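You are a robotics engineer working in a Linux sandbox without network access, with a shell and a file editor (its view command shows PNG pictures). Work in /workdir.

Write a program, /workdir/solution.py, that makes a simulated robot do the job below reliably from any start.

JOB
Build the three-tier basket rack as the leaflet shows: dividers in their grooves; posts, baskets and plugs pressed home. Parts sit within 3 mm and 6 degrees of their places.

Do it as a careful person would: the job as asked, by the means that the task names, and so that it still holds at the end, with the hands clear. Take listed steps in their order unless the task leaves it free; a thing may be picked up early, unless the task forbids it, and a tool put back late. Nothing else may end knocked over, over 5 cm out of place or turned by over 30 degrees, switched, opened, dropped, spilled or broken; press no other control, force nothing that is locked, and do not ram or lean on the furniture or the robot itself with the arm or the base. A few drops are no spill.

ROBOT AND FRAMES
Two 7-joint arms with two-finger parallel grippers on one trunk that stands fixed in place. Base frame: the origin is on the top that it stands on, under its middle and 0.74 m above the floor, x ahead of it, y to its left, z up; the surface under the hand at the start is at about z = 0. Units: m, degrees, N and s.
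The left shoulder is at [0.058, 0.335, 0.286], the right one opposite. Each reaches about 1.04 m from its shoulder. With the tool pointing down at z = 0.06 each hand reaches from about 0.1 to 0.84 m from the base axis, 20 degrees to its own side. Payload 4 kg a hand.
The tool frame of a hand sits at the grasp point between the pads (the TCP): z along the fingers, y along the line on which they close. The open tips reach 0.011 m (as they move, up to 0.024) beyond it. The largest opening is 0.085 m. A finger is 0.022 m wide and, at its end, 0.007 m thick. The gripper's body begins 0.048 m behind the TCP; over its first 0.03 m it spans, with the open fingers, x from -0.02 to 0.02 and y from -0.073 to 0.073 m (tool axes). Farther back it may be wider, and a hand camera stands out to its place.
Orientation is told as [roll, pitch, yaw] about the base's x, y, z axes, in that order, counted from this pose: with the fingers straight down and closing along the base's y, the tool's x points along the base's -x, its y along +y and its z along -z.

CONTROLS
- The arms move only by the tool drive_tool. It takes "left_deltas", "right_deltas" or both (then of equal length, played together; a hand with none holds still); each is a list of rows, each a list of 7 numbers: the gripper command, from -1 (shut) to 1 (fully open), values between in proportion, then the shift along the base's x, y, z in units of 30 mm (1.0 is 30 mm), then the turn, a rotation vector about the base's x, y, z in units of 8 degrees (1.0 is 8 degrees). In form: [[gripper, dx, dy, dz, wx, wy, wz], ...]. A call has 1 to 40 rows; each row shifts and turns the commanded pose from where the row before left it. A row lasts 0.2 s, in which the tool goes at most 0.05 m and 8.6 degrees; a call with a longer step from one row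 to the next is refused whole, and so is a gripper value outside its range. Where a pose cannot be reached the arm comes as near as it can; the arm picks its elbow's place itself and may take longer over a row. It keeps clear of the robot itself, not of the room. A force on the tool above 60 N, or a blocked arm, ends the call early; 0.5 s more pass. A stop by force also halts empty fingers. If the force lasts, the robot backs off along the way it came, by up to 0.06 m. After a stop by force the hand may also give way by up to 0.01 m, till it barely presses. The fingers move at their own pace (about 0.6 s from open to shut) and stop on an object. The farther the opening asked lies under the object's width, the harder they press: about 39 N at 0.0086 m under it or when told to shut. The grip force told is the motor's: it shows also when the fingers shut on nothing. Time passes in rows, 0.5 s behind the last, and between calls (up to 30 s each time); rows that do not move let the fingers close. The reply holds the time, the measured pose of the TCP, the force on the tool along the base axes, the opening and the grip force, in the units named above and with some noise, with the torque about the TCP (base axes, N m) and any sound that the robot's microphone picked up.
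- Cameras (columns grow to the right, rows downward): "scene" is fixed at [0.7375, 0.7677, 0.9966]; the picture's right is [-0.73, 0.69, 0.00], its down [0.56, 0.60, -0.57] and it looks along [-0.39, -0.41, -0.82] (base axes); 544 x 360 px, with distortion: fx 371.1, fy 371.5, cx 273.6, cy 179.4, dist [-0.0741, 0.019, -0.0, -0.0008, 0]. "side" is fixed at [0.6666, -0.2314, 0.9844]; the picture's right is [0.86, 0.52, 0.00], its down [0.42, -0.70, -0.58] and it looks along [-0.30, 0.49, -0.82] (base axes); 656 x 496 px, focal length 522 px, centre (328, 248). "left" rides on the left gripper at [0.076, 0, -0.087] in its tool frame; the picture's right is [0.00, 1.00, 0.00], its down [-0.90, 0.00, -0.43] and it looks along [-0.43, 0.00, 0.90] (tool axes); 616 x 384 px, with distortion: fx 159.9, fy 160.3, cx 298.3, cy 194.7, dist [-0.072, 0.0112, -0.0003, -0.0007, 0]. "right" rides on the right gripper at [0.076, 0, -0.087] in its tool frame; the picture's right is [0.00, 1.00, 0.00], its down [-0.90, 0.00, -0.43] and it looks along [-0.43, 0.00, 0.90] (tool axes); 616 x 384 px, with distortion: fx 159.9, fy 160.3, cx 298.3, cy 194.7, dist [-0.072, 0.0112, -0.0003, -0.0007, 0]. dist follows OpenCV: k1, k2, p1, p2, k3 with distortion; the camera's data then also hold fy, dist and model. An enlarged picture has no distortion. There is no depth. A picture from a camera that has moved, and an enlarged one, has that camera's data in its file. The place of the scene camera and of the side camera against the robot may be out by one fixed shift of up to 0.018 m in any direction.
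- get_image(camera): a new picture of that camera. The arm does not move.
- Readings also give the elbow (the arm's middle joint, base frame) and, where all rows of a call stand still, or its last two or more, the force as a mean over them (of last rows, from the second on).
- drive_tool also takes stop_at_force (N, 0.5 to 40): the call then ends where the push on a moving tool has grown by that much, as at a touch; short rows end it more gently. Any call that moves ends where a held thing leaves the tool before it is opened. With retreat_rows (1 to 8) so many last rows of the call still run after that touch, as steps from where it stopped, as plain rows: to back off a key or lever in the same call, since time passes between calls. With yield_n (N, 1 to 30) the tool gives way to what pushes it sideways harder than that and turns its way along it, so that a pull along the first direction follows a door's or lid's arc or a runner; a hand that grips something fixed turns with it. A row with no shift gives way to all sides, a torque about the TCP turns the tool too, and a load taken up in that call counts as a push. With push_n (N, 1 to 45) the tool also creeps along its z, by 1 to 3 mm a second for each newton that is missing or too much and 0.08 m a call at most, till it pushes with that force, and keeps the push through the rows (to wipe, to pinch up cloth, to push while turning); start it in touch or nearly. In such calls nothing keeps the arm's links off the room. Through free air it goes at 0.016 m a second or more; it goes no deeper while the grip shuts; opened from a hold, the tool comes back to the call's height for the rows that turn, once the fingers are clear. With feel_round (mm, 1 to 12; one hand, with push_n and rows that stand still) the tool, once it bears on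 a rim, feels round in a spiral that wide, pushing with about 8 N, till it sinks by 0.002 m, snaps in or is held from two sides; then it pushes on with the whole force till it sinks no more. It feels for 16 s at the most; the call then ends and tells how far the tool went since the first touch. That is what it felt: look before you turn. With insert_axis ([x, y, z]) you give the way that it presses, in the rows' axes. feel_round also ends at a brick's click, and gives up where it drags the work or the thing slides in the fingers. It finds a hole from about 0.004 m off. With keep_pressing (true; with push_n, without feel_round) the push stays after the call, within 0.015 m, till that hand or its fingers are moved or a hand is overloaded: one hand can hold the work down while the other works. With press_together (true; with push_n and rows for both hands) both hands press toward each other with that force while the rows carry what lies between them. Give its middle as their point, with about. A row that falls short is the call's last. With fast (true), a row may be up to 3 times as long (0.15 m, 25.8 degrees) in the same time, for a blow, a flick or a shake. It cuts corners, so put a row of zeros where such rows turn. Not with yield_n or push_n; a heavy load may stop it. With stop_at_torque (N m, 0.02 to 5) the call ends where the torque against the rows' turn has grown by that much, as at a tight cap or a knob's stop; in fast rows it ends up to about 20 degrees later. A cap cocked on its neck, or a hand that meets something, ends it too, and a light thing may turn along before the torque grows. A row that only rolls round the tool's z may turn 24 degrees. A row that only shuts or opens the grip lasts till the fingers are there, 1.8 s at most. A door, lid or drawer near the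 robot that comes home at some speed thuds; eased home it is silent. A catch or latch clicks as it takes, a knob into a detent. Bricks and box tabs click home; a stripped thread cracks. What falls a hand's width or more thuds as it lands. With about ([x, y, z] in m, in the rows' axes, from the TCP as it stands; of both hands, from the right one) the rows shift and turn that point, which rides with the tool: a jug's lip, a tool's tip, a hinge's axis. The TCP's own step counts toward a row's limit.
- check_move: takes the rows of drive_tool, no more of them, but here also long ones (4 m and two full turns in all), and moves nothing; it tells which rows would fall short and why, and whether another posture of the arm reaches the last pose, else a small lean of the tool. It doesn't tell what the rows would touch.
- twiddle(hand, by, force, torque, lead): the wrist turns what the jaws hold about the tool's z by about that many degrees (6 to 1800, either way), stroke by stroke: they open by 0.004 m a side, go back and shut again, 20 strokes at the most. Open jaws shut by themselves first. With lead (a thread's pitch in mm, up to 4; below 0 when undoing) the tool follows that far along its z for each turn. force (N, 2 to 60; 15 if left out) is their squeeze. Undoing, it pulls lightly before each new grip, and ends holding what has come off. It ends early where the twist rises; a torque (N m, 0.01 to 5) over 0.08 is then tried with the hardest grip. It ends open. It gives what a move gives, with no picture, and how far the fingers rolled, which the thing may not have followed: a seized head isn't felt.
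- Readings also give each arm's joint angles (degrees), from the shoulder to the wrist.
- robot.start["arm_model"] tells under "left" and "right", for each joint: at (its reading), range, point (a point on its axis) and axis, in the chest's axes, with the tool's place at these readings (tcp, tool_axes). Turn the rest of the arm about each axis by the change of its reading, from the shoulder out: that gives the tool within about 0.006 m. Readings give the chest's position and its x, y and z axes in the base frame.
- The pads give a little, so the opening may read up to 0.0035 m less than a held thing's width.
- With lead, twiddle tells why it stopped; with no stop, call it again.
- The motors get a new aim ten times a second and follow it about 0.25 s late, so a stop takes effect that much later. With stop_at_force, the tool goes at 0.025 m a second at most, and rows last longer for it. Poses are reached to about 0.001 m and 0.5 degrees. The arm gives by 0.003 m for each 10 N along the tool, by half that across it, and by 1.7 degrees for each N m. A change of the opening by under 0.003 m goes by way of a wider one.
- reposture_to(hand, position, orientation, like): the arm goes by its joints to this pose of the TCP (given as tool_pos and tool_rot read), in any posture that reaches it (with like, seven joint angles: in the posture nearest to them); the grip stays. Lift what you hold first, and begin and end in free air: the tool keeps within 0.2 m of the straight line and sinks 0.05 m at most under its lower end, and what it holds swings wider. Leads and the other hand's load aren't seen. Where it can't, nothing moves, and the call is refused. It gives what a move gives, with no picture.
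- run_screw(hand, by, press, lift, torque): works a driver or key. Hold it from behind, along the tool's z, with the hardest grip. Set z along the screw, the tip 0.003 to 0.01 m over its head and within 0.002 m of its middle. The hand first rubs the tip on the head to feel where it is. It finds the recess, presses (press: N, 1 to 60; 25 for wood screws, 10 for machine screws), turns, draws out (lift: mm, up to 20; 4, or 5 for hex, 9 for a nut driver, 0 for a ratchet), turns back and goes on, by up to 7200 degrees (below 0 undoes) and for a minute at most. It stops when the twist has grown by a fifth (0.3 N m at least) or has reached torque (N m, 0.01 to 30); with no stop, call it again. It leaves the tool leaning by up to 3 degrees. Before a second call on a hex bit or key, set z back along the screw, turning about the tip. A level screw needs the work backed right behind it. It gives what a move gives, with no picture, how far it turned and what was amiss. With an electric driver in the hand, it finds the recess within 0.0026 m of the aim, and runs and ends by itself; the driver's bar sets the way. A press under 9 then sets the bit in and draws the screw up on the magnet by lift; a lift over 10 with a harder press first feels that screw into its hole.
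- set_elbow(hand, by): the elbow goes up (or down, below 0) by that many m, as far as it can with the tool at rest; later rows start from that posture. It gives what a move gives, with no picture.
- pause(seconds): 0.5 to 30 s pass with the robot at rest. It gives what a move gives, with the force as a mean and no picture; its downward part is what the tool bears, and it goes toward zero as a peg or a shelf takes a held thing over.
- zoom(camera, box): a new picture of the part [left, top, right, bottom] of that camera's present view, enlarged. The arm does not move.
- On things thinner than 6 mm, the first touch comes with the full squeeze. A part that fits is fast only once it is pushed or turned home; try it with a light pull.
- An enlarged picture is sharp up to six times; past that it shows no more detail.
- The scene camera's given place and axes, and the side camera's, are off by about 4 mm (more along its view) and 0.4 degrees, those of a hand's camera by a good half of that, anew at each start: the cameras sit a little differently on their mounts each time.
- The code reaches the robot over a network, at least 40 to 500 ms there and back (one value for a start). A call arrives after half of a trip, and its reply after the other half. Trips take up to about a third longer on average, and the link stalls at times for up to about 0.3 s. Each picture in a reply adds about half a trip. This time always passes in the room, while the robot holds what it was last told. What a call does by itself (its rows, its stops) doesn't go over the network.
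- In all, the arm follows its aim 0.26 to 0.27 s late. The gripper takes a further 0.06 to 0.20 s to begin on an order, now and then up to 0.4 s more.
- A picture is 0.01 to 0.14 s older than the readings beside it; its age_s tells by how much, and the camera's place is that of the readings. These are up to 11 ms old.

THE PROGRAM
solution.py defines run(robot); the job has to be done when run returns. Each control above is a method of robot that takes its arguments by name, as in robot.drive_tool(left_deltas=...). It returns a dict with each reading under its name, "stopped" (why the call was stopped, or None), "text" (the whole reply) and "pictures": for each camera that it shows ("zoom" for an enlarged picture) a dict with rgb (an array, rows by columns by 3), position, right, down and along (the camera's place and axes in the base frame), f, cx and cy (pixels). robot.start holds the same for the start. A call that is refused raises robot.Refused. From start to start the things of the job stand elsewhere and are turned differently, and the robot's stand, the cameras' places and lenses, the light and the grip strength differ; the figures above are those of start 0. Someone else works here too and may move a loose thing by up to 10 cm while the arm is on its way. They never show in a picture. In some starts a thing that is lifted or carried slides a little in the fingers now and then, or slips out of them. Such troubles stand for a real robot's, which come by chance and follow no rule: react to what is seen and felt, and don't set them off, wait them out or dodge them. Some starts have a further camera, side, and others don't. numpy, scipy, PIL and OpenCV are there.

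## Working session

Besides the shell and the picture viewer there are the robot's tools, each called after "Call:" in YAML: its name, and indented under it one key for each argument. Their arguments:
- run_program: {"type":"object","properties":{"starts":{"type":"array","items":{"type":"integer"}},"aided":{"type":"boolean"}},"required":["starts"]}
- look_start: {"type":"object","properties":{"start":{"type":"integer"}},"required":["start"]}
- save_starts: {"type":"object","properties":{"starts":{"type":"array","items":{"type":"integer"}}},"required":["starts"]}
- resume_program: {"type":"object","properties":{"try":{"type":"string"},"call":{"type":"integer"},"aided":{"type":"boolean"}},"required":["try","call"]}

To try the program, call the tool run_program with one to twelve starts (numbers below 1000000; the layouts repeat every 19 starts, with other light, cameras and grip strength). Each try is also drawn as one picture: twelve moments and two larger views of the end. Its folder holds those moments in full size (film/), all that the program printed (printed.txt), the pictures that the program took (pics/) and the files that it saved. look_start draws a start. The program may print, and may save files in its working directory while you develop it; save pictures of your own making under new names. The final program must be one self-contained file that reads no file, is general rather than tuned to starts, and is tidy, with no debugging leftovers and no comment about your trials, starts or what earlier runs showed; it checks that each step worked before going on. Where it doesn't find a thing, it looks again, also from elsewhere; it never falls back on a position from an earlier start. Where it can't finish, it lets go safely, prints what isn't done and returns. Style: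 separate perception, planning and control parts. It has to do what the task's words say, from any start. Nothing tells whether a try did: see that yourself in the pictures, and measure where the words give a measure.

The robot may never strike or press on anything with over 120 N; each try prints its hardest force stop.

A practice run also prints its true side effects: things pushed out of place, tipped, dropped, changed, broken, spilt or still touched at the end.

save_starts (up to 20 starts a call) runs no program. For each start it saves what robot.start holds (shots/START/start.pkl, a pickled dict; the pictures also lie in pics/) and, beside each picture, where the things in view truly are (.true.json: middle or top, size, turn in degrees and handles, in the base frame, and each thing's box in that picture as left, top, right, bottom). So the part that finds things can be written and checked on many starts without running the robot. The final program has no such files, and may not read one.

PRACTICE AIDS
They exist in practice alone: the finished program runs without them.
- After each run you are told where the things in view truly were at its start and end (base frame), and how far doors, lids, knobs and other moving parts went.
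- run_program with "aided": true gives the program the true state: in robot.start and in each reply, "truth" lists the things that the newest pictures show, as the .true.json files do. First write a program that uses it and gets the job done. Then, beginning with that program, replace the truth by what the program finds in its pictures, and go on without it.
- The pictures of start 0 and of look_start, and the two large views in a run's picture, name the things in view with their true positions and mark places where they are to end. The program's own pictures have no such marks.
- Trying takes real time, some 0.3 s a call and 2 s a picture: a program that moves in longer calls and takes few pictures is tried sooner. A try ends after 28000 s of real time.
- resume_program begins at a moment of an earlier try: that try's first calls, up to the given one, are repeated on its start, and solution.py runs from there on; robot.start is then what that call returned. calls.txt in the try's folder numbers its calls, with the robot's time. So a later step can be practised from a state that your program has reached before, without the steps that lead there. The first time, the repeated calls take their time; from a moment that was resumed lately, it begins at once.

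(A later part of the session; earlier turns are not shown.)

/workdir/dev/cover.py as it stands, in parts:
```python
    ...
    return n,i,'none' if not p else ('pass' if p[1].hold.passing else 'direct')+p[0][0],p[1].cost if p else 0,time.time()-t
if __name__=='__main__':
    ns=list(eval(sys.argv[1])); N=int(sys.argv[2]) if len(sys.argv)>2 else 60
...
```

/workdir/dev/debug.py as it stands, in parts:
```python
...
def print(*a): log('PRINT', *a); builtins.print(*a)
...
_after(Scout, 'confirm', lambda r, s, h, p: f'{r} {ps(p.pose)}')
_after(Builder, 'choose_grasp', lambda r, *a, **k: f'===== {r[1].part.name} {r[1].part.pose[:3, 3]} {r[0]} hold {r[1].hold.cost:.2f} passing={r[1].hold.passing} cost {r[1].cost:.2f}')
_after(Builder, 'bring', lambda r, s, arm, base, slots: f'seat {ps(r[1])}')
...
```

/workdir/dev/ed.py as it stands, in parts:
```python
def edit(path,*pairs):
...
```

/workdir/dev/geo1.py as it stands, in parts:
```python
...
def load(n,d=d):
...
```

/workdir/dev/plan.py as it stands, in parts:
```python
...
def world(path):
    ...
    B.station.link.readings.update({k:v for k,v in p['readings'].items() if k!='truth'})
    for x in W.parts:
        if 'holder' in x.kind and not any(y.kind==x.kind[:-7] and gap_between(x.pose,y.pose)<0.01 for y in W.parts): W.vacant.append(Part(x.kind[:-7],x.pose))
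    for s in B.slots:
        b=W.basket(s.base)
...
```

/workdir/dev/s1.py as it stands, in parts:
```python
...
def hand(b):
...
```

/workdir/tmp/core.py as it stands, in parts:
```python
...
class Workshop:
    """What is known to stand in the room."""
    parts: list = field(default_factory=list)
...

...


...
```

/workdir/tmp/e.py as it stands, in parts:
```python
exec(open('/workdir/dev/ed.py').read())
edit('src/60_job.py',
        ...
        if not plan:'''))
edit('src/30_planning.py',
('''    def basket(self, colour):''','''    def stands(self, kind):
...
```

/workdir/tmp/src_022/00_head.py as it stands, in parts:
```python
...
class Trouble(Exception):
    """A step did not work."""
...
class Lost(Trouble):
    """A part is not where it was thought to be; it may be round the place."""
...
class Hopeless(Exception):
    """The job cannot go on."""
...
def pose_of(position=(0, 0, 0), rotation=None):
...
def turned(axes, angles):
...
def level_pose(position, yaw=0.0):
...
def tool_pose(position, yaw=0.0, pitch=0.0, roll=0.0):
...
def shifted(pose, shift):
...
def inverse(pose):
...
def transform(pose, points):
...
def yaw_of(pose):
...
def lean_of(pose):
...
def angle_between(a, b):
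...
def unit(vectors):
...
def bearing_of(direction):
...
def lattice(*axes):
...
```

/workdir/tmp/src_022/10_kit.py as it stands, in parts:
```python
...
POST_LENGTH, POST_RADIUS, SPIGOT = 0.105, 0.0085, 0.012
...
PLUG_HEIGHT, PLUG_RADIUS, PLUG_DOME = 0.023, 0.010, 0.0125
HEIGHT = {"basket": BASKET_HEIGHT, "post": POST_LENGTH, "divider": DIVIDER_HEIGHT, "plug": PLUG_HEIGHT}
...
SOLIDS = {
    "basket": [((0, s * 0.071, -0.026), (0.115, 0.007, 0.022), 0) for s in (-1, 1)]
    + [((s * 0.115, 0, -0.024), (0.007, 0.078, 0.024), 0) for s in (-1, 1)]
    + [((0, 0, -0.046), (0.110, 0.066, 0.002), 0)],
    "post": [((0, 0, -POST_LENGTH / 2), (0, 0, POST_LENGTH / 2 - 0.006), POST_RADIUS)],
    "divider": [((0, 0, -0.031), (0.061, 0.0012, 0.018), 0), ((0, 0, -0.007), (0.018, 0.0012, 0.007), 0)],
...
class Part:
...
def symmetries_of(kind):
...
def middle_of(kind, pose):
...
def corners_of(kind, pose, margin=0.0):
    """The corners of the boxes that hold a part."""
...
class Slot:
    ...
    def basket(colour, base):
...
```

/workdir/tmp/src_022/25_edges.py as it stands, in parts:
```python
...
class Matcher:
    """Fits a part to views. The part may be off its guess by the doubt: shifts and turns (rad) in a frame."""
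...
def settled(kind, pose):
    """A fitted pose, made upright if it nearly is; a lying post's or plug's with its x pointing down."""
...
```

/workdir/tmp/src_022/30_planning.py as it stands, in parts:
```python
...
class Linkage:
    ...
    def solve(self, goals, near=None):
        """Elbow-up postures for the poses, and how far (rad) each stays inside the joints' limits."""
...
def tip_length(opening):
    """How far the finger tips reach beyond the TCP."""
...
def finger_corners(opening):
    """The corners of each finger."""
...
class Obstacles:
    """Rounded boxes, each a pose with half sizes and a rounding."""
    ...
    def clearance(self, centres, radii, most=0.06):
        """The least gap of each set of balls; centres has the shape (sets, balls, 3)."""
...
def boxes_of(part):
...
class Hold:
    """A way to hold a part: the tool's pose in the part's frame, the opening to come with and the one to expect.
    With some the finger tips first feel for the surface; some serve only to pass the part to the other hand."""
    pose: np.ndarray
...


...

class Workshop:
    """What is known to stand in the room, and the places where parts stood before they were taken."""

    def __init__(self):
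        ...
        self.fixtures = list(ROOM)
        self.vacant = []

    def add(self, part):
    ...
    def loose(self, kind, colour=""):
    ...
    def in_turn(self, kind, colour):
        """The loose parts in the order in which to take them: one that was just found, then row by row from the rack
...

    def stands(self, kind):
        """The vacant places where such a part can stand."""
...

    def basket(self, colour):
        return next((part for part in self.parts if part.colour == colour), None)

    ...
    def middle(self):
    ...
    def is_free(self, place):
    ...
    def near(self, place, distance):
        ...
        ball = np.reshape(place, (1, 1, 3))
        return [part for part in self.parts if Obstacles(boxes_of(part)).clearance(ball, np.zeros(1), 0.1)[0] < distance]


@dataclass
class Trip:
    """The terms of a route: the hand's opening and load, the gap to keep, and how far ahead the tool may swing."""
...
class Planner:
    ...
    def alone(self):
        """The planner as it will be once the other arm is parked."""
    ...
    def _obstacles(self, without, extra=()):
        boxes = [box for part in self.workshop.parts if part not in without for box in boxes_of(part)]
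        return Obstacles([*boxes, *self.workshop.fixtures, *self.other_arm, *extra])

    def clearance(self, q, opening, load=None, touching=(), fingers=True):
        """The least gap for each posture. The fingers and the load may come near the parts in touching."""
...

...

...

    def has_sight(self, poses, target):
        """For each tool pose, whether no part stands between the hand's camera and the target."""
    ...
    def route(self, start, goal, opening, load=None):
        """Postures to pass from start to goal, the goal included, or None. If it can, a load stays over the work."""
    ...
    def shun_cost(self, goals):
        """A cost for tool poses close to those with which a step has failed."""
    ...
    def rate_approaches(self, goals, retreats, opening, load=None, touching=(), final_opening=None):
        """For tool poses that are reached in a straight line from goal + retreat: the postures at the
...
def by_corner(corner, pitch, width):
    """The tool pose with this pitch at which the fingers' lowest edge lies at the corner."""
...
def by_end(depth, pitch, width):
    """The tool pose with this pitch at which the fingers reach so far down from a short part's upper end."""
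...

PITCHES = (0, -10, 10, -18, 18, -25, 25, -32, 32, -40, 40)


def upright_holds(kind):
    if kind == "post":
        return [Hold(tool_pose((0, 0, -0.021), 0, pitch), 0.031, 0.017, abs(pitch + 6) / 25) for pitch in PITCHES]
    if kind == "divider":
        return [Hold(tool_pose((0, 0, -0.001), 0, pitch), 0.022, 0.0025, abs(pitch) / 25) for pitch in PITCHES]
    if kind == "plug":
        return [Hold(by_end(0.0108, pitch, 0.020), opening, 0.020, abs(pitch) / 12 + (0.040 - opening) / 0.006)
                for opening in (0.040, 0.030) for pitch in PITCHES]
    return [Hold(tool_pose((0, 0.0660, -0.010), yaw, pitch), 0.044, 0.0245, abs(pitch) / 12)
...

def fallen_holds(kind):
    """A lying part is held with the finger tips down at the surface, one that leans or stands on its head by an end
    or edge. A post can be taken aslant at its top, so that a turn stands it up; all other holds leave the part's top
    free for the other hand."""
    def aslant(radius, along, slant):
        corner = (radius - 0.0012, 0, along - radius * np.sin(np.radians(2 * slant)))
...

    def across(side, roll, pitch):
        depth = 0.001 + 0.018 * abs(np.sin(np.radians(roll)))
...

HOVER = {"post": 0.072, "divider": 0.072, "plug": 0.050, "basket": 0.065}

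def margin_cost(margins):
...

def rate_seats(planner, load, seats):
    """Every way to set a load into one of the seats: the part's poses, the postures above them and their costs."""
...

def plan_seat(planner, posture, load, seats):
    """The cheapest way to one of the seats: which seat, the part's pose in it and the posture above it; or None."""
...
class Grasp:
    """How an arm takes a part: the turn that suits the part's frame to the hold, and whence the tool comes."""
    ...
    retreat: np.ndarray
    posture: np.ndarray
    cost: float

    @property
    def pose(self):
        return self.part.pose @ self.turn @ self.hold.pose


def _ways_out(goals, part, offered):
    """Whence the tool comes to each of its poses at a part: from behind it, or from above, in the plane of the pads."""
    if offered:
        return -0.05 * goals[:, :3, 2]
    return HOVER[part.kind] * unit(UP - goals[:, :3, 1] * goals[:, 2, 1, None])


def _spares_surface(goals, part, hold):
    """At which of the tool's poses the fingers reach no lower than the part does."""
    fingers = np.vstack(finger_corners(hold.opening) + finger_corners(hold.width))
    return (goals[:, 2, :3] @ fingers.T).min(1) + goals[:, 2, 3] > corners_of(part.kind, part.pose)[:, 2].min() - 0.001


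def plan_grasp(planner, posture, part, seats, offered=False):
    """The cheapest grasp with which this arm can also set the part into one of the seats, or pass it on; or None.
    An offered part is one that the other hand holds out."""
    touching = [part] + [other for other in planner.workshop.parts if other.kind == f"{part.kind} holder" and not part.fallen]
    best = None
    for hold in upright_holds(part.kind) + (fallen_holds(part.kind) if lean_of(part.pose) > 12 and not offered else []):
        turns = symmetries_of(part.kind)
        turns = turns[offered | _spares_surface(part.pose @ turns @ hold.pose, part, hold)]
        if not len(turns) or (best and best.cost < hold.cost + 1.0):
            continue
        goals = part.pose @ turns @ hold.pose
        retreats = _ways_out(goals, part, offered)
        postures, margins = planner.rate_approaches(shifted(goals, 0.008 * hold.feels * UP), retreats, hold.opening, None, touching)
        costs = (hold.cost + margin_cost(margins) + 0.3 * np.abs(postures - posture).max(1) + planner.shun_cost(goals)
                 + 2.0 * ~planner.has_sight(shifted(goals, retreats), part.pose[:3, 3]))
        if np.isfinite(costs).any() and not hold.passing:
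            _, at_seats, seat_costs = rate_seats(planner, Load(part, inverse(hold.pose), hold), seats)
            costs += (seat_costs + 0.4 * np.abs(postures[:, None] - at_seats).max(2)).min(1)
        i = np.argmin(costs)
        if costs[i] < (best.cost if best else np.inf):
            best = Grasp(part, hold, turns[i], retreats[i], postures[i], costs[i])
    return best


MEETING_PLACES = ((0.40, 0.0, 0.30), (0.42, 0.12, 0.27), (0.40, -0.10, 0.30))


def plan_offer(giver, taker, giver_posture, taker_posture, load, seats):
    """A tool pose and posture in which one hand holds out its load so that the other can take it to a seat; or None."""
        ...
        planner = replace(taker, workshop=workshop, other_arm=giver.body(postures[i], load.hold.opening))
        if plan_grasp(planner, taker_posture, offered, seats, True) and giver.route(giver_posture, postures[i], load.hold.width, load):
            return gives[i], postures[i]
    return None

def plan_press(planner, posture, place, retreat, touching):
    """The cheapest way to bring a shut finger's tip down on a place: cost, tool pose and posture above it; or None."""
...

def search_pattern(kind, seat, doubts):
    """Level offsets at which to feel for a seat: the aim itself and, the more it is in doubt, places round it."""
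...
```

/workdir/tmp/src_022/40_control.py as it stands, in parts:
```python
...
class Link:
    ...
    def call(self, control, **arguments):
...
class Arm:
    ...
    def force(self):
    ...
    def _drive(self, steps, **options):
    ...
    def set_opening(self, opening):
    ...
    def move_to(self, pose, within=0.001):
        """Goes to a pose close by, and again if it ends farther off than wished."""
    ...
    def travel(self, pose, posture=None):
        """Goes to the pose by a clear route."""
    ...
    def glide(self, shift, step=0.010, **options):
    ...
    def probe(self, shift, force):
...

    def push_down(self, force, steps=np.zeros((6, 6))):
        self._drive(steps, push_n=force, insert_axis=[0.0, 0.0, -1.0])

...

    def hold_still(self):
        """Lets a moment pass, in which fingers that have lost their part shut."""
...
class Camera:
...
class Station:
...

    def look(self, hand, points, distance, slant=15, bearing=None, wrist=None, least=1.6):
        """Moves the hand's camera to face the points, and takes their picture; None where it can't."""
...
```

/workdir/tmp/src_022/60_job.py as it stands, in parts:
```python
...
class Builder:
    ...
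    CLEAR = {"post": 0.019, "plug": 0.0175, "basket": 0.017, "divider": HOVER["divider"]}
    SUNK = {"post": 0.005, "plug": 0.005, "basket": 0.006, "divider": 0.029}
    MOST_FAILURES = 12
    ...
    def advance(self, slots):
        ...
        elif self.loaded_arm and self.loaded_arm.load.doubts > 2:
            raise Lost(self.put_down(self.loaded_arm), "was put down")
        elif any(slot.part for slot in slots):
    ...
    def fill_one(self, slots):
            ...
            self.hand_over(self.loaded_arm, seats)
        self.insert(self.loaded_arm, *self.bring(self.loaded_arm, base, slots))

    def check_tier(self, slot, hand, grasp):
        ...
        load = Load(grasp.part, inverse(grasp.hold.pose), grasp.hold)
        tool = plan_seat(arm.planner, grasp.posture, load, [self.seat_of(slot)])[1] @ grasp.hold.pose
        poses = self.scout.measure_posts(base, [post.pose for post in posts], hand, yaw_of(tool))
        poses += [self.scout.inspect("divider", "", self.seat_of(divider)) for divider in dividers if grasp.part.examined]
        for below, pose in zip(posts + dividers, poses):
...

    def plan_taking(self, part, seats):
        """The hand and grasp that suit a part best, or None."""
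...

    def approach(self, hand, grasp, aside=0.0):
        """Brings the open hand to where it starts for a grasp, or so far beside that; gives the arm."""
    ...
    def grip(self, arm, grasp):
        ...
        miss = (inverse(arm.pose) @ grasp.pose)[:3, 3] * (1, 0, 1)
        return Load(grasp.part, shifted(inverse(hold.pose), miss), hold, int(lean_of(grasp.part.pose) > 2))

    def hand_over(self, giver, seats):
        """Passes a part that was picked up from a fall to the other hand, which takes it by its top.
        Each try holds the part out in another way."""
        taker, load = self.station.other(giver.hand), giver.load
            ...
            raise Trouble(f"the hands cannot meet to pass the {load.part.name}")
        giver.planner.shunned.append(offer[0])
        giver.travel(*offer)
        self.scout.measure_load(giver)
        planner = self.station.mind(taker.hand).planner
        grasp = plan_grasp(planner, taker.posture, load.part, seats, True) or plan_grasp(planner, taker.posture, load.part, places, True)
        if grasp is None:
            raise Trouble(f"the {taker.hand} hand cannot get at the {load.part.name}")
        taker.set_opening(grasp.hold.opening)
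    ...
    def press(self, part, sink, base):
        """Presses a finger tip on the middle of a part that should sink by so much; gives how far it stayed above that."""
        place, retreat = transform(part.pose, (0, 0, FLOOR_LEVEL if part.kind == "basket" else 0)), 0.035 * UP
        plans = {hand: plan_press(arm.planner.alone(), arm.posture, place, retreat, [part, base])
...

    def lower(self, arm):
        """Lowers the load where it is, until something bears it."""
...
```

View /workdir/runs/024_start42/m.png

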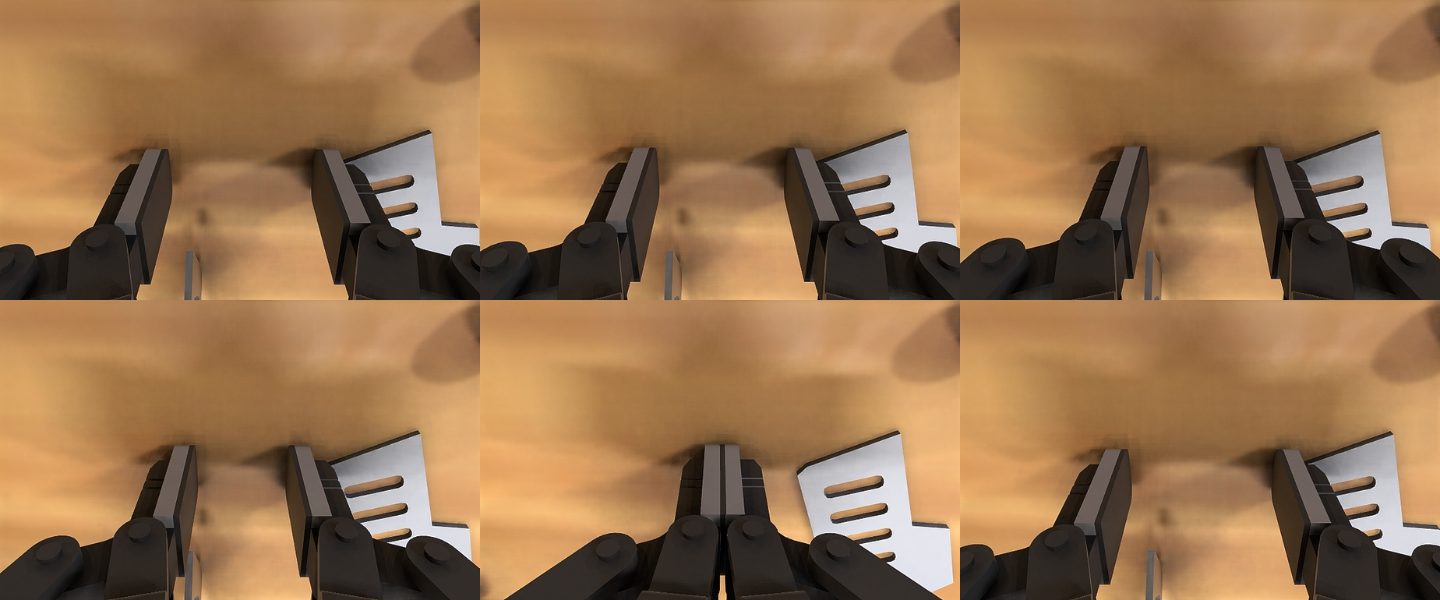

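```bash
cd /workdir; cat > tmp/e1.py <<'E'
exec(open('/workdir/dev/ed.py').read())
edit('src/10_kit.py',
(('    "basket": [((0, s * 0.071','    "post": [((0, 0, -POST_LENGTH / 2)'),
'''    "basket": [box for s in (-1, 1) for box in (
        ((0, s * 0.069, -0.012), (0.115, 0.009, 0.008), 0), ((0, s * 0.0615, -0.030), (0.110, 0.0055, 0.018), 0),
        ((s * 0.1135, 0, -0.010), (0.0085, 0.078, 0.010), 0), ((s * 0.1065, 0, -0.030), (0.0045, 0.066, 0.018), 0))]
    + [((0, 0, -0.046), (0.110, 0.066, 0.002), 0)],
'''))
edit('src/30_planning.py',
(('    With some the finger tips first feel','class Workshop'),
'''    With some the finger tips first feel for the surface. Its use is to "fit" the part, to "pass" it to the other hand
    or just to "move" it into the open."""
    pose: np.ndarray
    opening: float
    width: float
    cost: float
    feels: bool = False
    use: str = "fit"


@dataclass
class Load:
    """A held part, its pose in the tool frame, its hold, how often there was cause to doubt that pose, and how it lay."""
    part: Part
    pose: np.ndarray
    hold: Hold
    doubts: int = 0
    taken_from: np.ndarray = None


'''),
('What is known to stand in the room, and the places where parts stood before they were taken.','What is known to stand in the room.'),
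('        self.vacant = []\n',''),
(('    def stands(self, kind):','    def basket(self'),
'''    def holders(self, kind):
        return [part for part in self.parts if part.kind == f"{kind} holder"]

    def stands(self, kind):
        """The poses in which such a part can stand in an empty holder."""
        return [holder.pose for holder in self.holders(kind) if self.is_free(middle_of(kind, holder.pose))]

'''),
('''        return [part for part in self.parts if Obstacles(boxes_of(part)).clearance(ball, np.zeros(1), 0.1)[0] < distance]
''','''        return [part for part in self.parts if Obstacles(boxes_of(part)).clearance(ball, np.zeros(1), 0.1)[0] < distance]

    def obstacles(self, without, extra=()):
        return Obstacles([box for part in self.parts if part not in without for box in boxes_of(part)] + [*self.fixtures, *extra])
'''),
(('        boxes = [box for part in self.workshop.parts if part not in without','    def clearance(self, q'),
'''        return self.workshop.obstacles(without, [*self.other_arm, *extra])

'''),
(('PITCHES = (0,','    if kind == "divider":\n        return [Hold(tool_pose((0, 0, -0.001)'),
'''PITCHES = (0, -10, 10, -18, 18, -25, 25, -32, 32, -40, 40)
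STEEP = (-52, 52, -64, 64, -76, 76)


def upright_holds(kind):
    if kind == "post":
        return [Hold(tool_pose((0, 0, -0.021), 0, pitch), 0.031, 0.017, abs(pitch + 6) / 25) for pitch in PITCHES] + [
            Hold(by_end(0.028, pitch, 0.017), 0.031, 0.017, abs(pitch) / 12) for pitch in STEEP]
'''),
('for opening in (0.040, 0.030) for pitch in PITCHES]','for opening in (0.040, 0.030) for pitch in PITCHES + STEEP]'),
(('    or edge. A post can be taken aslant','    def aslant('),
'''    or edge. A post can be taken aslant at its top, so that a turn stands it up; the holds for passing leave the part's
    top free for the other hand. Where room is short, the fingers come less widely open."""
'''),
(('    def across(side, roll, pitch):','HOVER = {'),
'''    def across(along, side, roll, pitch):
        depth = 0.001 + 0.018 * abs(np.sin(np.radians(roll)))
        return pose_of((along, 0, -0.031), turned("x", 90 * side + roll)) @ by_end(depth, pitch, 0.036)

    def add(use, pose, width, cost, feels=True):
        for turn, (play, extra) in itertools.product((0, 180), ((0.014, 0), (0.007, 2.5))):
            holds.append(Hold(pose @ level_pose((0, 0, 0), turn), width + play, width, cost + extra, feels, use))

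    holds, bottom_up = [], pose_of(-HEIGHT[kind] * UP, turned("y", 180))
    if kind == "post":
        for along, slant in lattice((-0.018, -0.036), (40, 28, 55)):
            add("fit", aslant(POST_RADIUS, along, slant), 0.017, abs(slant - 40) / 25 - 40 * (along + 0.018))
        for along, slant in lattice((-0.066, -0.078, -0.090), (90, 65, 115, 140)):
            add("pass", aslant(POST_RADIUS, along, slant), 0.017, abs(slant - 90) / 40)
        for along, slant in lattice((-0.008, -0.028, -0.050), (90, 60, 120, 35, 145)):
            add("move", aslant(POST_RADIUS, along, slant), 0.017, abs(slant - 90) / 40 + 40 * (along + 0.050))
        for pitch in (0, -25, 25, -50, 50):
            add("pass", bottom_up @ by_end(0.032, pitch, 0.017), 0.017, 1 + abs(pitch) / 40, False)
    elif kind == "plug":
        for along, slant in ((-0.026, 90), (-0.0135, 72), (-0.0405, 103)):
            add("pass", aslant(PLUG_RADIUS, along, slant), 0.0132, abs(slant - 90) / 12)
        for pitch in PITCHES + STEEP[:2]:
            add("pass", bottom_up @ by_end(0.009, pitch, 0.013), 0.0132, abs(pitch) / 12, False)
        for pitch in (0, -20, 20, -38, 38, -55, 55):
            add("move", aslant(PLUG_RADIUS, -0.007, 90 + pitch), 0.020, abs(pitch) / 40)
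            add("move", pose_of(-PLUG_HEIGHT / 2 * UP, turned("zy", (90, -90))) @ by_end(0.0088, pitch, 0.023), 0.023, abs(pitch) / 40)
    elif kind == "divider":
        tilts = [(0, pitch) for pitch in (0, -22, 22, -40, 40)] + [(roll, 0) for roll in (-10, 10, -20, 20, -30, 30)]
        for along, side, (roll, pitch) in itertools.product((0.045, 0.034), (-1, 1), tilts):
            add("pass" if along > 0.04 else "move", across(along, side, roll, pitch), 0.036, (abs(roll) + abs(pitch)) / 15)
        for x, pitch in [(0.042, pitch) for pitch in range(0, 211, 30)] + [(0.015, 150), (0.015, 180), (0.015, 210)]:
            for back in (0, 0.010):
                add("pass", tool_pose((x, 0, -0.031), 0, pitch) @ pose_of(-(tip_length(0) + back) * UP), 0.0025, 0.5 + 150 * back, False)
    return holds


'''),
(('def rate_seats(','def plan_seat('),
'''def rate_places(planner, load, poses, receivers):
    """For poses at which to set a load on one of the receivers: the postures above them and their costs."""
    postures, margins = planner.alone().rate_approaches(
        poses @ inverse(load.pose), HOVER[load.part.kind] * UP, load.hold.width, load, receivers, load.hold.opening)
    return postures, margin_cost(margins)


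def rate_seats(planner, load, seats):
    """Every way to set a load into one of the seats: the part's poses, the postures above them and their costs."""
    poses = np.concatenate([seat @ symmetries_of(load.part.kind) for seat in seats])
    return poses, *rate_places(planner, load, poses, [part for part in planner.workshop.parts if part.fitted])


def can_seat(planner, part, seats):
    return any(np.isfinite(rate_seats(planner, Load(part, inverse(hold.pose), hold), seats)[2]).any() for hold in upright_holds(part.kind))


'''),
(('def _ways_out(','MEETING_PLACES'),
'''def _ways_out(goals, part, offered):
    """Whence the tool may come to each of its poses at a part, with a cost: to one that is offered from behind, to
    another from above in the plane of the pads; to one that went astray in either way."""
    behind, above = -goals[:, :3, 2], unit(UP - goals[:, :3, 1] * goals[:, 2, 1, None])
    if offered:
        return [(0.05 * behind, 0)]
    return [(HOVER[part.kind] * above, 0)] + [(HOVER[part.kind] * unit(behind + 0.3 * above), 3.0)] * part.examined


def _spares_surface(goals, part, hold):
    """At which of the tool's poses the fingers reach no lower than the part does."""
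    fingers = np.vstack(finger_corners(hold.opening) + finger_corners(hold.width))
    return (goals[:, 2, :3] @ fingers.T).min(1) + goals[:, 2, 3] > corners_of(part.kind, part.pose)[:, 2].min() - 0.001


# The costs of passing a part to the other hand, and of putting it down on the way.
PASSING, DETOUR = 2.0, 14.0


def plan_grasp(planner, posture, part, seats, offered=False, passing=PASSING, most=np.inf):
    """The cheapest grasp by which this arm gets the part on its way to one of the seats; None if that costs more than the most.
    An offered part is one that the other hand holds out."""
    touching = [part] + planner.workshop.holders(part.kind) * (not part.fallen)
    best = None
    for hold in upright_holds(part.kind) + (fallen_holds(part.kind) if lean_of(part.pose) > 12 and not offered else []):
        onward = {"fit": 0.0, "pass": passing, "move": DETOUR}[hold.use]
        turns = symmetries_of(part.kind)
        turns = turns[offered | _spares_surface(part.pose @ turns @ hold.pose, part, hold)]
        goals = part.pose @ turns @ hold.pose
        for retreats, extra in _ways_out(goals, part, offered):
            if not len(turns) or hold.cost + onward + extra + 1.0 > most:
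                continue
            postures, margins = planner.rate_approaches(shifted(goals, 0.004 * hold.feels * UP), retreats, hold.opening, None, touching)
            costs = (hold.cost + onward + extra + margin_cost(margins) + 0.3 * np.abs(postures - posture).max(1) + planner.shun_cost(goals)
                     + 2.0 * ~planner.has_sight(shifted(goals, retreats), part.pose[:3, 3]))
            if np.isfinite(costs).any() and hold.use == "fit":
                _, at_seats, seat_costs = rate_seats(planner, Load(part, inverse(hold.pose), hold), seats)
                costs += np.minimum((seat_costs + 0.4 * np.abs(postures[:, None] - at_seats).max(2)).min(1), DETOUR)
            i = np.argmin(costs)
            if costs[i] < most:
                best, most = Grasp(part, hold, turns[i], retreats[i], postures[i], costs[i]), costs[i]
    return best


'''),
)
E
python tmp/e1.py; grep -n "passing\|vacant\|stands" src/*.py dev/*.py | cut -c1-150
```

```text
src/10_kit.py:149:    """The leaflet's steps after the first, which stands built; the slots of a step have no order."""
src/20_perception.py:26:        """Notes that a convex thing with these corners stands in front of what is looked at."""
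src/25_edges.py:220:    """Whether the picture has the part's colour at the pose. A divider that stands on the board also has wood round it,
src/30_planning.py:182:        """Adds a part that stands as it was laid out, with what it stands on."""
src/30_planning.py:205:    def stands(self, kind):
src/30_planning.py:300:        """For each tool pose, whether no part stands between the hand's camera and the target."""
src/30_planning.py:415:    """A lying part is held with the finger tips down at the surface, one that leans or stands on its head by an end
src/30_planning.py:416:    or edge. A post can be taken aslant at its top, so that a turn stands it up; the holds for passing leave the part's
src/30_planning.py:520:# The costs of passing a part to the other hand, and of putting it down on the way.
src/30_planning.py:524:def plan_grasp(planner, posture, part, seats, offered=False, passing=PASSING, most=np.inf):
src/30_planning.py:530:        onward = {"fit": 0.0, "pass": passing, "move": DETOUR}[hold.use]
src/30_planning.py:595:    The camera stands about so far from the target, slant degrees off the vertical, toward the bearing
src/50_scout.py:78:        """Corrects the cameras' mounts by the blue basket, which stands at about the pose; gives its exact pose."""
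src/50_scout.py:215:        own = (kind == "post" or load.hold.passing) and camera.view(corners)
src/60_job.py:78:        if self.loaded_arm.load.hold.passing:
src/60_job.py:134:        self.workshop.vacant.append(Part(kind, part.pose))
src/60_job.py:138:            self.let_go(arm, self.workshop.vacant.pop().pose, False)
src/60_job.py:167:        places = seats + [place.pose for place in self.workshop.stands(load.part.kind)]
src/60_job.py:272:        """Grips a post that leans in its socket, and stands it upright."""
src/60_job.py:309:        places = self.workshop.vacant[-1:] if arm.load.hold.passing else self.workshop.stands(kind)
src/60_job.py:318:        self.workshop.vacant.remove(places[which])
dev/cover.py:10:    return n,i,'none' if not p else ('pass' if p[1].hold.passing else 'direct')+p[0][0],p[1].cost if p else 0,time.time()-t
dev/debug.py:83:_after(Builder, 'choose_grasp', lambda r, *a, **k: f'===== {r[1].part.name} {r[1].part.pose[:3, 3]} {r[0]} hold {r[1].hold.cost:.2f} p
dev/drops.py:17:    if load and not getattr(load.part, 'seen', False) and not load.doubts and not load.hold.passing:
dev/fall.py:46:    t=time.time(); B=stage(n); s=B.due_slots[0]; W=B.workshop; part=Part(s.kind,W.vacant[-1].pose,s.colour); W.parts.append(part)
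dev/plan.py:15:        if 'holder' in x.kind and not any(y.kind==x.kind[:-7] and gap_between(x.pose,y.pose)<0.01 for y in W.parts): W.vacant.append(Pa
dev/plan.py:30:        x=W.in_turn(s.kind,s.colour)[0]; W.vacant.append(Part(x.kind,x.pose))
dev/plancase.py:11:    w.vacant=[Part(p.kind.split()[0],p.pose) for p in w.parts if 'holder' in p.kind and not any(q.kind in COUNT and gap_between(q.p
dev/plancase.py:36:        t=f"{h[0]}:{g.cost:.1f}{'P' if g.hold.passing else ''} w{g.hold.width*1000:.0f} route={bool(arm.planner.alone().route(b.sta
dev/plancase.py:37:        if g.hold.passing:
```

```bash
cd /workdir; cat > tmp/e2.py <<'E'
exec(open('/workdir/dev/ed.py').read())
edit('src/30_planning.py',
('0.004 * hold.feels * UP','0.008 * hold.feels * UP'),
('across(along, side, roll, pitch), 0.036, (abs','across(along, side, roll, pitch), 0.035, (abs'),
('''        if plan_grasp(planner, taker_posture, offered, seats, True) and giver.route(giver_posture, postures[i], load.hold.width, load):
''','''        if (plan_grasp(planner, taker_posture, offered, seats, True, most=DETOUR)
                and giver.route(giver_posture, postures[i], load.hold.width, load)):
'''),
(('def plan_press(','def search_pattern('),
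'''def open_spots(workshop, part):
    """Some places on the board, apart from each other, that have room for a part and that both arms reach; the best first."""
    spots = (*workshop.middle[:2], BOARD) + lattice(np.linspace(0, 0.18, 10), np.linspace(-0.38, 0.38, 39), (0,))
    room = workshop.obstacles([workshop.ground, part]).clearance(spots[:, None] + np.outer((0.005, 0.05), UP), np.zeros(2), 0.16)
    merits = np.minimum(room, 0.16 if part.kind == "basket" else 0.085) - 0.1 * np.linalg.norm(spots[:, :2] - (0.33, 0.1), axis=1)
    for _ in range(4):
        spot = spots[merits.argmax()]
        merits[np.linalg.norm(spots - spot, axis=1) < 0.07] = -np.inf
        yield spot


def plan_rests(planner, posture, load):
    """Ways to put a load down, the best first: the part's pose, the posture above it and whether that is in a holder.
    A part that is held by its top is stood upright, another is laid down as it lay."""
    workshop, kind = planner.workshop, load.part.kind
    stands = workshop.stands(kind) if load.hold.use == "fit" else []
    if plan := stands and plan_seat(planner, posture, load, stands):
        yield *plan[1:], True
    attitude = pose_of(rotation=None if load.hold.use == "fit" else load.taken_from[:3, :3])
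    attitude[:3, 3] = -np.r_[middle_of(kind, attitude)[:2], corners_of(kind, settled(kind, attitude))[:, 2].min()]
    for spot in open_spots(workshop, load.part):
        poses = np.array([level_pose(spot, yaw) for yaw in range(0, 360, 15)]) @ attitude
        postures, costs = rate_places(planner, load, poses, ())
        costs += 0.4 * np.abs(postures - posture).max(1)
        yield from ((poses[i], postures[i], False) for i in np.argsort(costs)[:12:4] if np.isfinite(costs[i]))


def tip_poses(place, pitches):
    """Tool poses with a shut finger's tip on a place, and their costs."""
    options = lattice(range(0, 360, 30), pitches)
    return np.array([level_pose(place, yaw) @ by_corner((0, 0.0035, 0), pitch, 0) for yaw, pitch in options]), np.abs(options[:, 1]) / 24


@dataclass
class Stroke:
    """How a shut finger's tip works on a part: the tool's pose at the touch, whence it comes and how it then shifts."""
    pose: np.ndarray
    retreat: np.ndarray
    shift: np.ndarray
    posture: np.ndarray
    cost: float


def plan_press(planner, posture, place, touching):
    """The cheapest stroke that brings a finger tip down on a place, or None."""
    goals, costs = tip_poses(place, (0, -12, 12, -24, 24))
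    postures, margins = planner.rate_approaches(goals, 0.035 * UP, 0.0, None, touching)
    costs += margin_cost(margins) + 0.5 * np.abs(postures - posture).max(1)
    i = np.argmin(costs)
    return Stroke(goals[i], 0.035 * UP, np.zeros(3), postures[i], costs[i]) if np.isfinite(costs[i]) else None


def ways_into_the_open(workshop, part):
    """Level shifts by which a part gains room above it and meets nothing, each with a cost; the best first."""
    obstacles, balls = workshop.obstacles([workshop.ground, part]), BALLS[part.kind]
    centres = transform(part.pose, balls[:, :3])
    shifts = np.array([np.zeros(3)] + [length * turned("z", bearing)[:, 0]
                                       for length, bearing in lattice((0.015, 0.03, 0.055, 0.08, 0.12), range(0, 360, 15))])
    ends = centres + shifts[:, None]
    gaps = np.min([obstacles.clearance(centres + share * shifts[:, None], balls[:, 3], 0.002) for share in np.linspace(0.1, 1, 10)], 0)
    room = obstacles.clearance(np.reshape(ends + 0.045 * UP, (-1, 1, 3)), np.zeros(1), 0.075).reshape(len(shifts), -1).mean(1)
    costs = 100 * (room.max() - room) + 12 * np.linalg.norm(shifts, axis=1)
    safe = (ends[..., 0].mean(1) < workshop.middle[0] + 0.2) | (shifts[:, 0] < 0)
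    return [(shifts[i], costs[i]) for i in np.argsort(costs) if safe[i] and gaps[i] > gaps[0] - 0.002 and room[i] > room[0] + 0.003]


def plan_drag(planner, posture, part):
    """The cheapest stroke that draws a part into the open, or None. The tip comes down a little behind a round part's crest."""
    balls, best, most = BALLS[part.kind], None, np.inf
    radius = 0.0012 if part.kind == "divider" else balls[0, 3]
    for shift, cost in ways_into_the_open(planner.workshop, part)[:24:3]:
        for centre in transform(part.pose, balls[::2 if part.kind != "divider" else 4, :3]):
            if cost + 3.0 > most:
                break
            goals, costs = tip_poses(centre + radius * (0.95 * UP - 0.3 * unit(shift)), (0, -18, 18, -34, 34, -48, 48, -62, 62))
            retreats = 0.04 * unit(UP - goals[:, :3, 2])
            (postures, first), (_, last) = (
                planner.rate_approaches(shifted(goals, at + 0.004 * UP), retreats, 0.0, None, [part]) for at in (0, shift))
            costs += cost + margin_cost(np.minimum(first, last)) + 0.3 * np.abs(postures - posture).max(1) + planner.shun_cost(goals)
            costs += 40 * np.linalg.norm(np.cross(centre - middle_of(part.kind, part.pose), unit(shift)))
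            i = np.argmin(costs)
            if costs[i] < most:
                best, most = Stroke(goals[i], retreats[i], shift, postures[i], costs[i]), costs[i]
    return best


'''),
)
edit('src/50_scout.py',('load.hold.passing','load.hold.use != "fit"'))
edit('src/60_job.py',
('"basket": 0.006, "divider": 0.029','"basket": 0.008, "divider": 0.029'),
('raise Lost(self.put_down(self.loaded_arm), "was put down")','raise Lost(self.put_down(self.loaded_arm), "was put down")'),
(('        if self.loaded_arm.load.hold.passing:','        self.insert('),
'''        if self.loaded_arm.load.hold.use != "fit":
            self.hand_over(self.loaded_arm, seats)
'''),
(('        tool = plan_seat(arm.planner, grasp.posture','        poses += [self.scout.inspect('),
'''        plan = plan_seat(arm.planner, grasp.posture, load, [self.seat_of(slot)])
        poses = self.scout.measure_posts(base, [post.pose for post in posts], hand, plan and yaw_of(plan[1] @ grasp.hold.pose))
'''),
(('    def plan_taking(','    def approach('),
'''    def plan_taking(self, part, seats, most=np.inf):
        """The hand and grasp that suit a part best, or None."""
        grasps = {}
        for hand, arm in self.station.arms.items():
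            passing = PASSING if lean_of(part.pose) > 12 and can_seat(self.station.other(hand).planner, part, seats) else DETOUR
            grasps[hand] = plan_grasp(arm.planner.alone(), arm.posture, part, seats, passing=passing, most=most)
        return self.station.handiest(grasps, 0.6)

    def choose_grasp(self, kind, colour, seats):
        """The hand and grasp for one of the loose parts. If none can be taken, one is drawn into the open."""
        if not self.workshop.loose(kind, colour) and not self.scout.find(kind, colour, None, seats):
            raise Hopeless(f"a {colour or 'further'} {kind} is not to be seen")
        for part in self.workshop.in_turn(kind, colour):
            if plan := self.plan_taking(part, seats):
                return plan
            if part.examined and kind != "basket" and self.drag(part):
                raise Lost(part, "was drawn into the open")
        raise Lost(part, "cannot be taken where it is thought to be")

    def touch(self, hand, stroke, beyond):
        """Brings a shut finger's tip down on a part; gives the arm, and whether it met the part before it was so far beyond."""
        arm = self.station.use(hand)
        arm.set_opening(0)
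        arm.travel(shifted(stroke.pose, stroke.retreat), stroke.posture)
        return arm, arm.probe(-stroke.retreat - beyond * unit(stroke.retreat), 3)

    def drag(self, part):
        """Draws a part along under a finger tip; tells whether a hand could get at it."""
        plan = self.station.handiest({hand: plan_drag(arm.planner.alone(), arm.posture, part) for hand, arm in self.station.arms.items()})
        if plan:
            (arm, _), stroke = self.touch(*plan, 0.004), plan[1]
            arm.wipe(stroke.shift, 3)
            arm.glide(stroke.retreat)
            arm.planner.shunned.append(stroke.pose)
        return bool(plan)

'''),
('''        self.workshop.vacant.append(Part(kind, part.pose))
''',''),
('self.workshop.vacant.pop().pose','load.taken_from'),
('int(lean_of(grasp.part.pose) > 2))','int(lean_of(grasp.part.pose) > 2), grasp.part.pose @ grasp.turn)'),
(('        Each try holds the part out in another way.','        giver.planner.shunned.append(offer[0])'),
'''        Each try holds the part out in another way. A part that cannot be passed on is put down in the open."""
        taker, load = self.station.other(giver.hand), giver.load
        self.station.use(giver.hand)
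        offer = (load.hold.use == "pass" and can_seat(taker.planner, load.part, seats)
                 and plan_offer(giver.planner, taker.planner, giver.posture, taker.posture, load, seats))
        if not offer:
            raise Lost(self.put_down(giver), "was moved into the open")
'''),
(('        planner = self.station.mind(taker.hand).planner','        if grasp is None:\n            raise Trouble(f"the {taker'),
'''        grasp = plan_grasp(self.station.mind(taker.hand).planner, taker.posture, load.part, seats, True)
'''),
(('        place, retreat = transform(part.pose, (0, 0, FLOOR_LEVEL','    def lower('),
'''        place = transform(part.pose, (0, 0, FLOOR_LEVEL if part.kind == "basket" else 0))
        plan = self.station.handiest({hand: plan_press(arm.planner.alone(), arm.posture, place, [part, base])
                                      for hand, arm in self.station.arms.items()})
        if plan is None:
            raise Trouble(f"no hand reaches the top of the {part.name}")
        (arm, touched), stroke = self.touch(*plan, 0.004 - sink), plan[1]
        if touched:
            arm.push_down(14)
        height = arm.pose[2, 3] - stroke.pose[2, 3] - sink
        arm.glide(stroke.retreat + 0.02 * UP)
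        return height if touched else np.inf

    # --- Letting go without a result ---

    def suits(self, arm, pose):
        """Whether the load could be taken straight to a slot if it rested at the pose."""
        arm.load.part.pose = pose
        plan = self.plan_taking(arm.load.part, [self.seat_of(slot) for slot in self.due_slots], DETOUR)
        arm.load.part.pose = arm.load_pose
        return plan is not None

    def put_down(self, arm):
        """Sets the load into a holder or on the board, if it can be where it is easily taken again."""
        kind, planner = arm.load.part.kind, self.station.use(arm.hand).planner
        rests = list(plan_rests(planner, arm.posture, arm.load))
        for pose, posture, in_holder in itertools.chain((rest for rest in rests if self.suits(arm, settled(kind, rest[0]))), rests):
            if planner.route(arm.posture, posture, arm.opening, arm.load):
                arm.travel(shifted(pose @ inverse(arm.load.pose), HOVER[kind] * UP), posture)
                if not in_holder:
                    arm.probe(-(HOVER[kind] + 0.008) * UP, 3)
                elif not self.feel_into(arm, pose, 2, lambda: self.touch_down(arm) and (arm.load_pose - pose)[2, 3] < self.SUNK[kind]):
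                    continue
                return self.let_go(arm, pose, False)
        raise Trouble(f"there is no place to put the {arm.load.part.name} down")

'''),
)
edit('src/40_control.py',
('''    def hold_still(self):''','''    def wipe(self, shift, force):
        """Pushes down while the tool shifts; it gives way to what it meets."""
        rows = int(np.ceil(np.linalg.norm(shift) / 0.004))
        self.push_down(force, np.vstack([np.zeros((3, 6)), np.tile(np.r_[shift, 0, 0, 0] / rows, (rows, 1))]), yield_n=2 * force)

    def hold_still(self):'''),
('''steps=np.zeros((6, 6))):
        self._drive(steps, push_n=force, insert_axis=[0.0, 0.0, -1.0])''','''steps=np.zeros((6, 6)), **options):
        self._drive(steps, push_n=force, insert_axis=[0.0, 0.0, -1.0], **options)'''),
('''    def look(self, hand, points''','''    def handiest(self, plans, changing=1.5):
        """Of a grasp or stroke for each hand, the cheapest to which there is a route, with its hand; or None.
        Changing hands has a cost."""
        for hand in sorted(filter(plans.get, HANDS), key=lambda hand: plans[hand].cost + changing * self.is_parked(hand)):
            if self.arms[hand].planner.alone().route(self.arms[hand].posture, plans[hand].posture, plans[hand].opening):
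                return hand, plans[hand]
        return None

    def look(self, hand, points'''),
)
edit('src/30_planning.py',
('''        return self.part.pose @ self.turn @ self.hold.pose
''','''        return self.part.pose @ self.turn @ self.hold.pose

    @property
    def opening(self):
        return self.hold.opening
'''),
('''    posture: np.ndarray
    cost: float


def plan_press''','''    posture: np.ndarray
    cost: float
    opening: float = 0.0


def plan_press'''))
edit('dev/debug.py',('passing={r[1].hold.passing}','use={r[1].hold.use} open={r[1].hold.opening:.3f}'))
edit('dev/drops.py',('not load.hold.passing','load.hold.use == "fit"'))
edit('dev/plan.py',(("    for x in W.parts:\n        if 'holder'","    for s in B.slots:"),''),('W.vacant.append(Part(x.kind,x.pose))','W.vacant=[Part(x.kind,x.pose)]'))
edit('dev/cover.py',(("    return n,i,'none' if not p","if __name__"),"""    if not p:
        d=s.kind!='basket' and B.station.handiest({h:plan_drag(a.planner.alone(),a.posture,part) for h,a in B.station.arms.items()})
        return n,i,'drag' if d else 'none',0,time.time()-t
    return n,i,p[1].hold.use+('+' if p[1].cost>DETOUR and p[1].hold.use!='move' else ''),p[1].cost,time.time()-t
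"""))
E
python tmp/e2.py; time OMP_NUM_THREADS=1 timeout 570 python dev/cover.py "(1,4,7,10,13,15)" 30
```

```text
1 divider {'pass': 27, 'drag': 1, 'move': 2} time 3.1/8.3
     
4 post {'pass': 7, 'fit': 21, 'move': 1, 'drag': 1} time 2.6/7.6
     
7 divider {'pass': 21, 'drag': 7, 'move': 2} time 4.5/11.7
     
10 post {'fit': 13, 'pass': 15, 'drag': 2} time 3.3/6.7
     
13 divider {'pass+': 23, 'move': 5, 'pass': 2} time 3.6/7.6
     
15 plug {'fit': 16, 'pass': 9, 'drag': 4, 'move': 1} time 2.6/7.8
     
real	4m54.709s
user	9m40.429s
sys	0m0.190s
```

```bash
cd /workdir; cat dev/debug.py | cut -c1-200 | head -60; cat > dev/x_flat.py <<'E'


def run(robot):
    B = Builder(robot); W = B.workshop; S = B.station
    W.add(Part('basket', level_pose((0.218, 0.3, BLUE_TOP), 90), 'blue', True)); W.add(Part('basket', level_pose((0.218, 0.605, 0.06), 90), 'yellow'))
    for y in (.55, .595, .64, .685): W.add(Part('divider', level_pose((.385, y, .061))))
    for x in (.35, .415):
        for y in (-.105, -.059, -.013, .033): W.add(Part('post', level_pose((x, y, 0.1195))))
    for t in robot.start['truth']:
        if 'plug' in t['name']: W.add(Part('plug', level_pose(np.add(t['centre'], (0, 0, 0.0115)))))
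    seats = [B.seat_of(s) for s in B.due_slots]
    B.fetch(*B.choose_grasp('divider', '', seats)); arm = B.loaded_arm; part = arm.load.part
    spot = max(lattice((0.37,), np.linspace(0.33, 0.46, 8), (0.03,)), key=lambda p: W.obstacles([W.ground, part]).clearance(p[None, None], np.zeros(1), 0.2)[0])
    print('spot', spot)
    yaw = 180
    arm.travel(tool_pose((spot[0], spot[1], 0.14), yaw), arm.linkage.solve(tool_pose((spot[0], spot[1], 0.14), yaw))[0][0])
    arm.move_to(tool_pose((spot[0], spot[1] + 0.02, 0.062), yaw, 0, 35)); arm.load = None; arm.set_opening(0.06); arm.glide(0.08 * UP)
    W.parts.remove(part)
    part = B.scout.find('divider', '', spot, []); P = part.pose
    f = np.sign(P[2, 1]); ex = unit(P[:3, 0] * (1, 1, 0)); P = pose_of((*P[:2, 3], BOARD + 0.0012), np.column_stack([ex, f * UP, np.cross(ex, f * UP)]))
    arm = S.use('left'); arm.set_opening(0.05)
    trials = [(p, r, b, off) for b in (0, 0.0012, 0.002, 'push', 'slow') for p, r, off in ((0, 0, 0.002), (0, 2.5, 0.0), (10, 0, -0.002), (10, -2.5, 0.002))]
    for k, (pitch, roll, back, off) in enumerate(trials):
        c = transform(P, (0.045 * np.sign(P[0, 0]), 0, -0.031 + off)); y = bearing_of(P[:3, 0] * np.sign(P[0, 0])) + 180
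        G = level_pose(c, y) @ pose_of((0, 0, 0), turned('x', roll)) @ by_end(0.001, pitch, 0.036)
        if k == 0: arm.travel(shifted(G, 0.06 * UP), arm.linkage.solve(shifted(G, 0.06 * UP))[0][0])
        arm.move_to(shifted(G, 0.008 * UP)); arm.probe(-0.012 * UP, 2.5); z0 = arm.pose[2, 3] - G[2, 3]
        if back == 'push':
            arm.link.call('drive_tool', left_deltas=[[g, 0, 0, 0, 0, 0, 0] for g in (0.18, 0.1, 0.0, -0.1, -0.2, -0.3, -0.5, -1, -1)], push_n=3); arm.command = -1
        elif back == 'slow':
            arm.link.call('drive_tool', left_deltas=[[g, 0, 0, 0, 0, 0, 0] for g in (*np.linspace(0.15, -0.35, 12), -1, -1)]); arm.command = -1
        else:
            if back: arm.glide(back * UP)
            arm.set_opening(0)
        print(f'pitch {pitch} roll {roll} back {back} off {off}: touch {z0*1000:.1f} end {(arm.pose[2,3]-G[2,3])*1000:.1f} F {arm.force[2]} w {arm.opening*1000:.1f}')
        arm.set_opening(0.05); arm.glide(0.06 * UP, 0.02)
        fit = Matcher([S.cameras['left'].view(corners_of('divider', P, 0.02))], 'divider', P, (0.004, 0.006, 0, 0, 0, 0.12)).best(); P = fit.pose
        if fit.support < 0.4: print('lost', fit.support); break
    c = transform(P, (0, 0, -0.025)); G = level_pose(c, 180) @ by_corner((0, 0.0035, 0), 30, 0); arm.set_opening(0)
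    for shift, opts in (((0.03, 0, 0), dict(stop_at_force=10)), ((-0.03, 0, 0), dict(yield_n=6)), ((0, 0.02, 0), {})):
        G = level_pose(transform(P, (0, 0, -0.025)), 180) @ by_corner((0, 0.0035, 0), -30, 0)
        arm.move_to(shifted(G, 0.03 * UP)); arm.probe(-0.034 * UP, 3); a = arm.pose
        try: arm.push_down(3, np.vstack([np.zeros((3, 6)), np.tile(np.r_[shift, 0, 0, 0] / 8, (8, 1))]), **opts)
        except Trouble as t: print(t)
        print('drag', opts, (arm.pose - a)[:3, 3], angle_between(a, arm.pose), arm.force, S.link.readings['stopped']); arm.glide(0.07 * UP, 0.02)
        Q = P; fit = Matcher([S.cameras['left'].view(corners_of('divider', P, 0.03))], 'divider', shifted(P, np.array(shift)), (0.004, 0.006, 0, 0, 0, 0.12)).best(); P = fit.pose
        print('   moved', (P - Q)[:3, 3], fit.support)
    arm.glide(0.1 * UP, 0.02)
E
dev/build dev/x_flat.py
```

```text
# ---------------------------------------------------------------- development only
import builtins, pickle, sys, traceback, time as _time
np.set_printoptions(suppress=True, precision=4, linewidth=200)
_log = open('log.txt', 'w')
def log(*a): builtins.print(*a, file=_log, flush=True)
def print(*a): log('PRINT', *a); builtins.print(*a)
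_call = Link.call
_n = [0]
_truth = []
_B = []
def _moved(r):
    T = r.get('truth') or []
    for t in T:
        c = np.array(t['centre']); same = [u for u in _truth if u['name'] == t['name']]
        u = min(same, key=lambda u: np.linalg.norm(c - u['centre'])) if same else None
        if u is None or np.linalg.norm(c - u['centre']) > 0.0015 or abs(t['tilt'] - u['tilt']) > 1:
            log('      TRUE', t['name'], t['centre'], 'yaw', t['yaw'], 'tilt', t['tilt']); _truth.append(t)
def ps(P): return f'{(P[:3,3]*1000).round(1)} {Rotation.from_matrix(P[:3,:3]).as_euler("xyz",degrees=True).round(1)}'
def _caller():
    names = [f.name for f in traceback.extract_stack()]
    return next((n for n in names[::-1] if n in ('_sweep', '_shots', '_examine', '_calibrate', 'confirm', 'measure_posts', '_side_view', 'measure_load', 'inspect', 'bring', 'survey') or n.startswith('
def _logged(self, control, **a):
    _n[0] += 1
    checks, self.checks = self.checks, []
    try:
        r = _call(self, control, **a)
    except Trouble as e:
        log(f'#{_n[0]} {control} REFUSED', str(e)[:300], a); raise
    finally:
        self.checks = checks
    if control in ('zoom', 'get_image'):
        tag = _caller()
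        for k, p in r['pictures'].items():
            q = dict(p); q['readings'] = {k: v for k, v in self.readings.items() if k.startswith(('left_', 'right_', 'truth'))}; q['camera'] = a['camera']
            q['rgb'] = None; q['tag'] = tag
            if _B:
                q['mount'] = _B[0].station.cameras[a['camera']].mount.copy()
                q['parts'] = [(x.kind, x.colour, x.fitted, x.pose) for x in _B[0].workshop.parts]
                arm = _B[0].loaded_arm; q['load'] = arm and (arm.load.part.kind, arm.load.part.colour, arm.load_pose, arm.hand)
            cv2.imwrite(f'c{_n[0]:04d}.png', p['rgb'][:, :, ::-1]); pickle.dump(q, open(f'c{_n[0]:04d}.pkl', 'wb'))
        log(f'#{_n[0]} {control}', a['camera'], tag); _moved(r)
    else:
        h = a.get('hand') or ('left' if 'left_deltas' in a else 'right')
        d = ''
        if control == 'drive_tool':
            rows = np.array(a[h + '_deltas']); d = f'g={rows[-1,0]:.2f} d={(rows[:,1:4].sum(0)*30).round(1)} ' + ' '.join(f'{k[:4]}={v}' for k, v in a.items() if 'deltas' not in k and 'axis' not in k)
        if control == 'reposture_to':
            d = f"err={((np.array(r[h+'_tool_pos'])-a['position'])*1000).round(1)} dq={np.abs(np.array(r[h+'_joint angles'])-a['like']).max():.1f}"
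        log(f"#{_n[0]} t={r['t']:.1f} {h[0]} {control[:5]} {d} -> {r[h+'_tool_pos']} {r[h+'_tool_rot']} F{r[h+'_contact_force']} T{r[h+'_ft_torque']} w={r[h+'_grip_width']}", 'STOP:' + str(r['stopped'
        for l in r['text'].split('\n'):
            if not l.startswith(('t:', 'left_', 'right_', 'chest', 'stopped')) and 'allow a turn' not in l and 'as much as was asked' not in l and l.strip(): log('      >>', l[:330])
    for check in checks: check()
    return r
Link.call = _logged
def _after(owner, name, fn):
    old = getattr(owner, name) if not isinstance(owner, dict) else owner[name]
    def new(*a, **k):
        t = _time.process_time(); r = old(*a, **k); m = fn(r, *a, **k)
2610 solution.py
```

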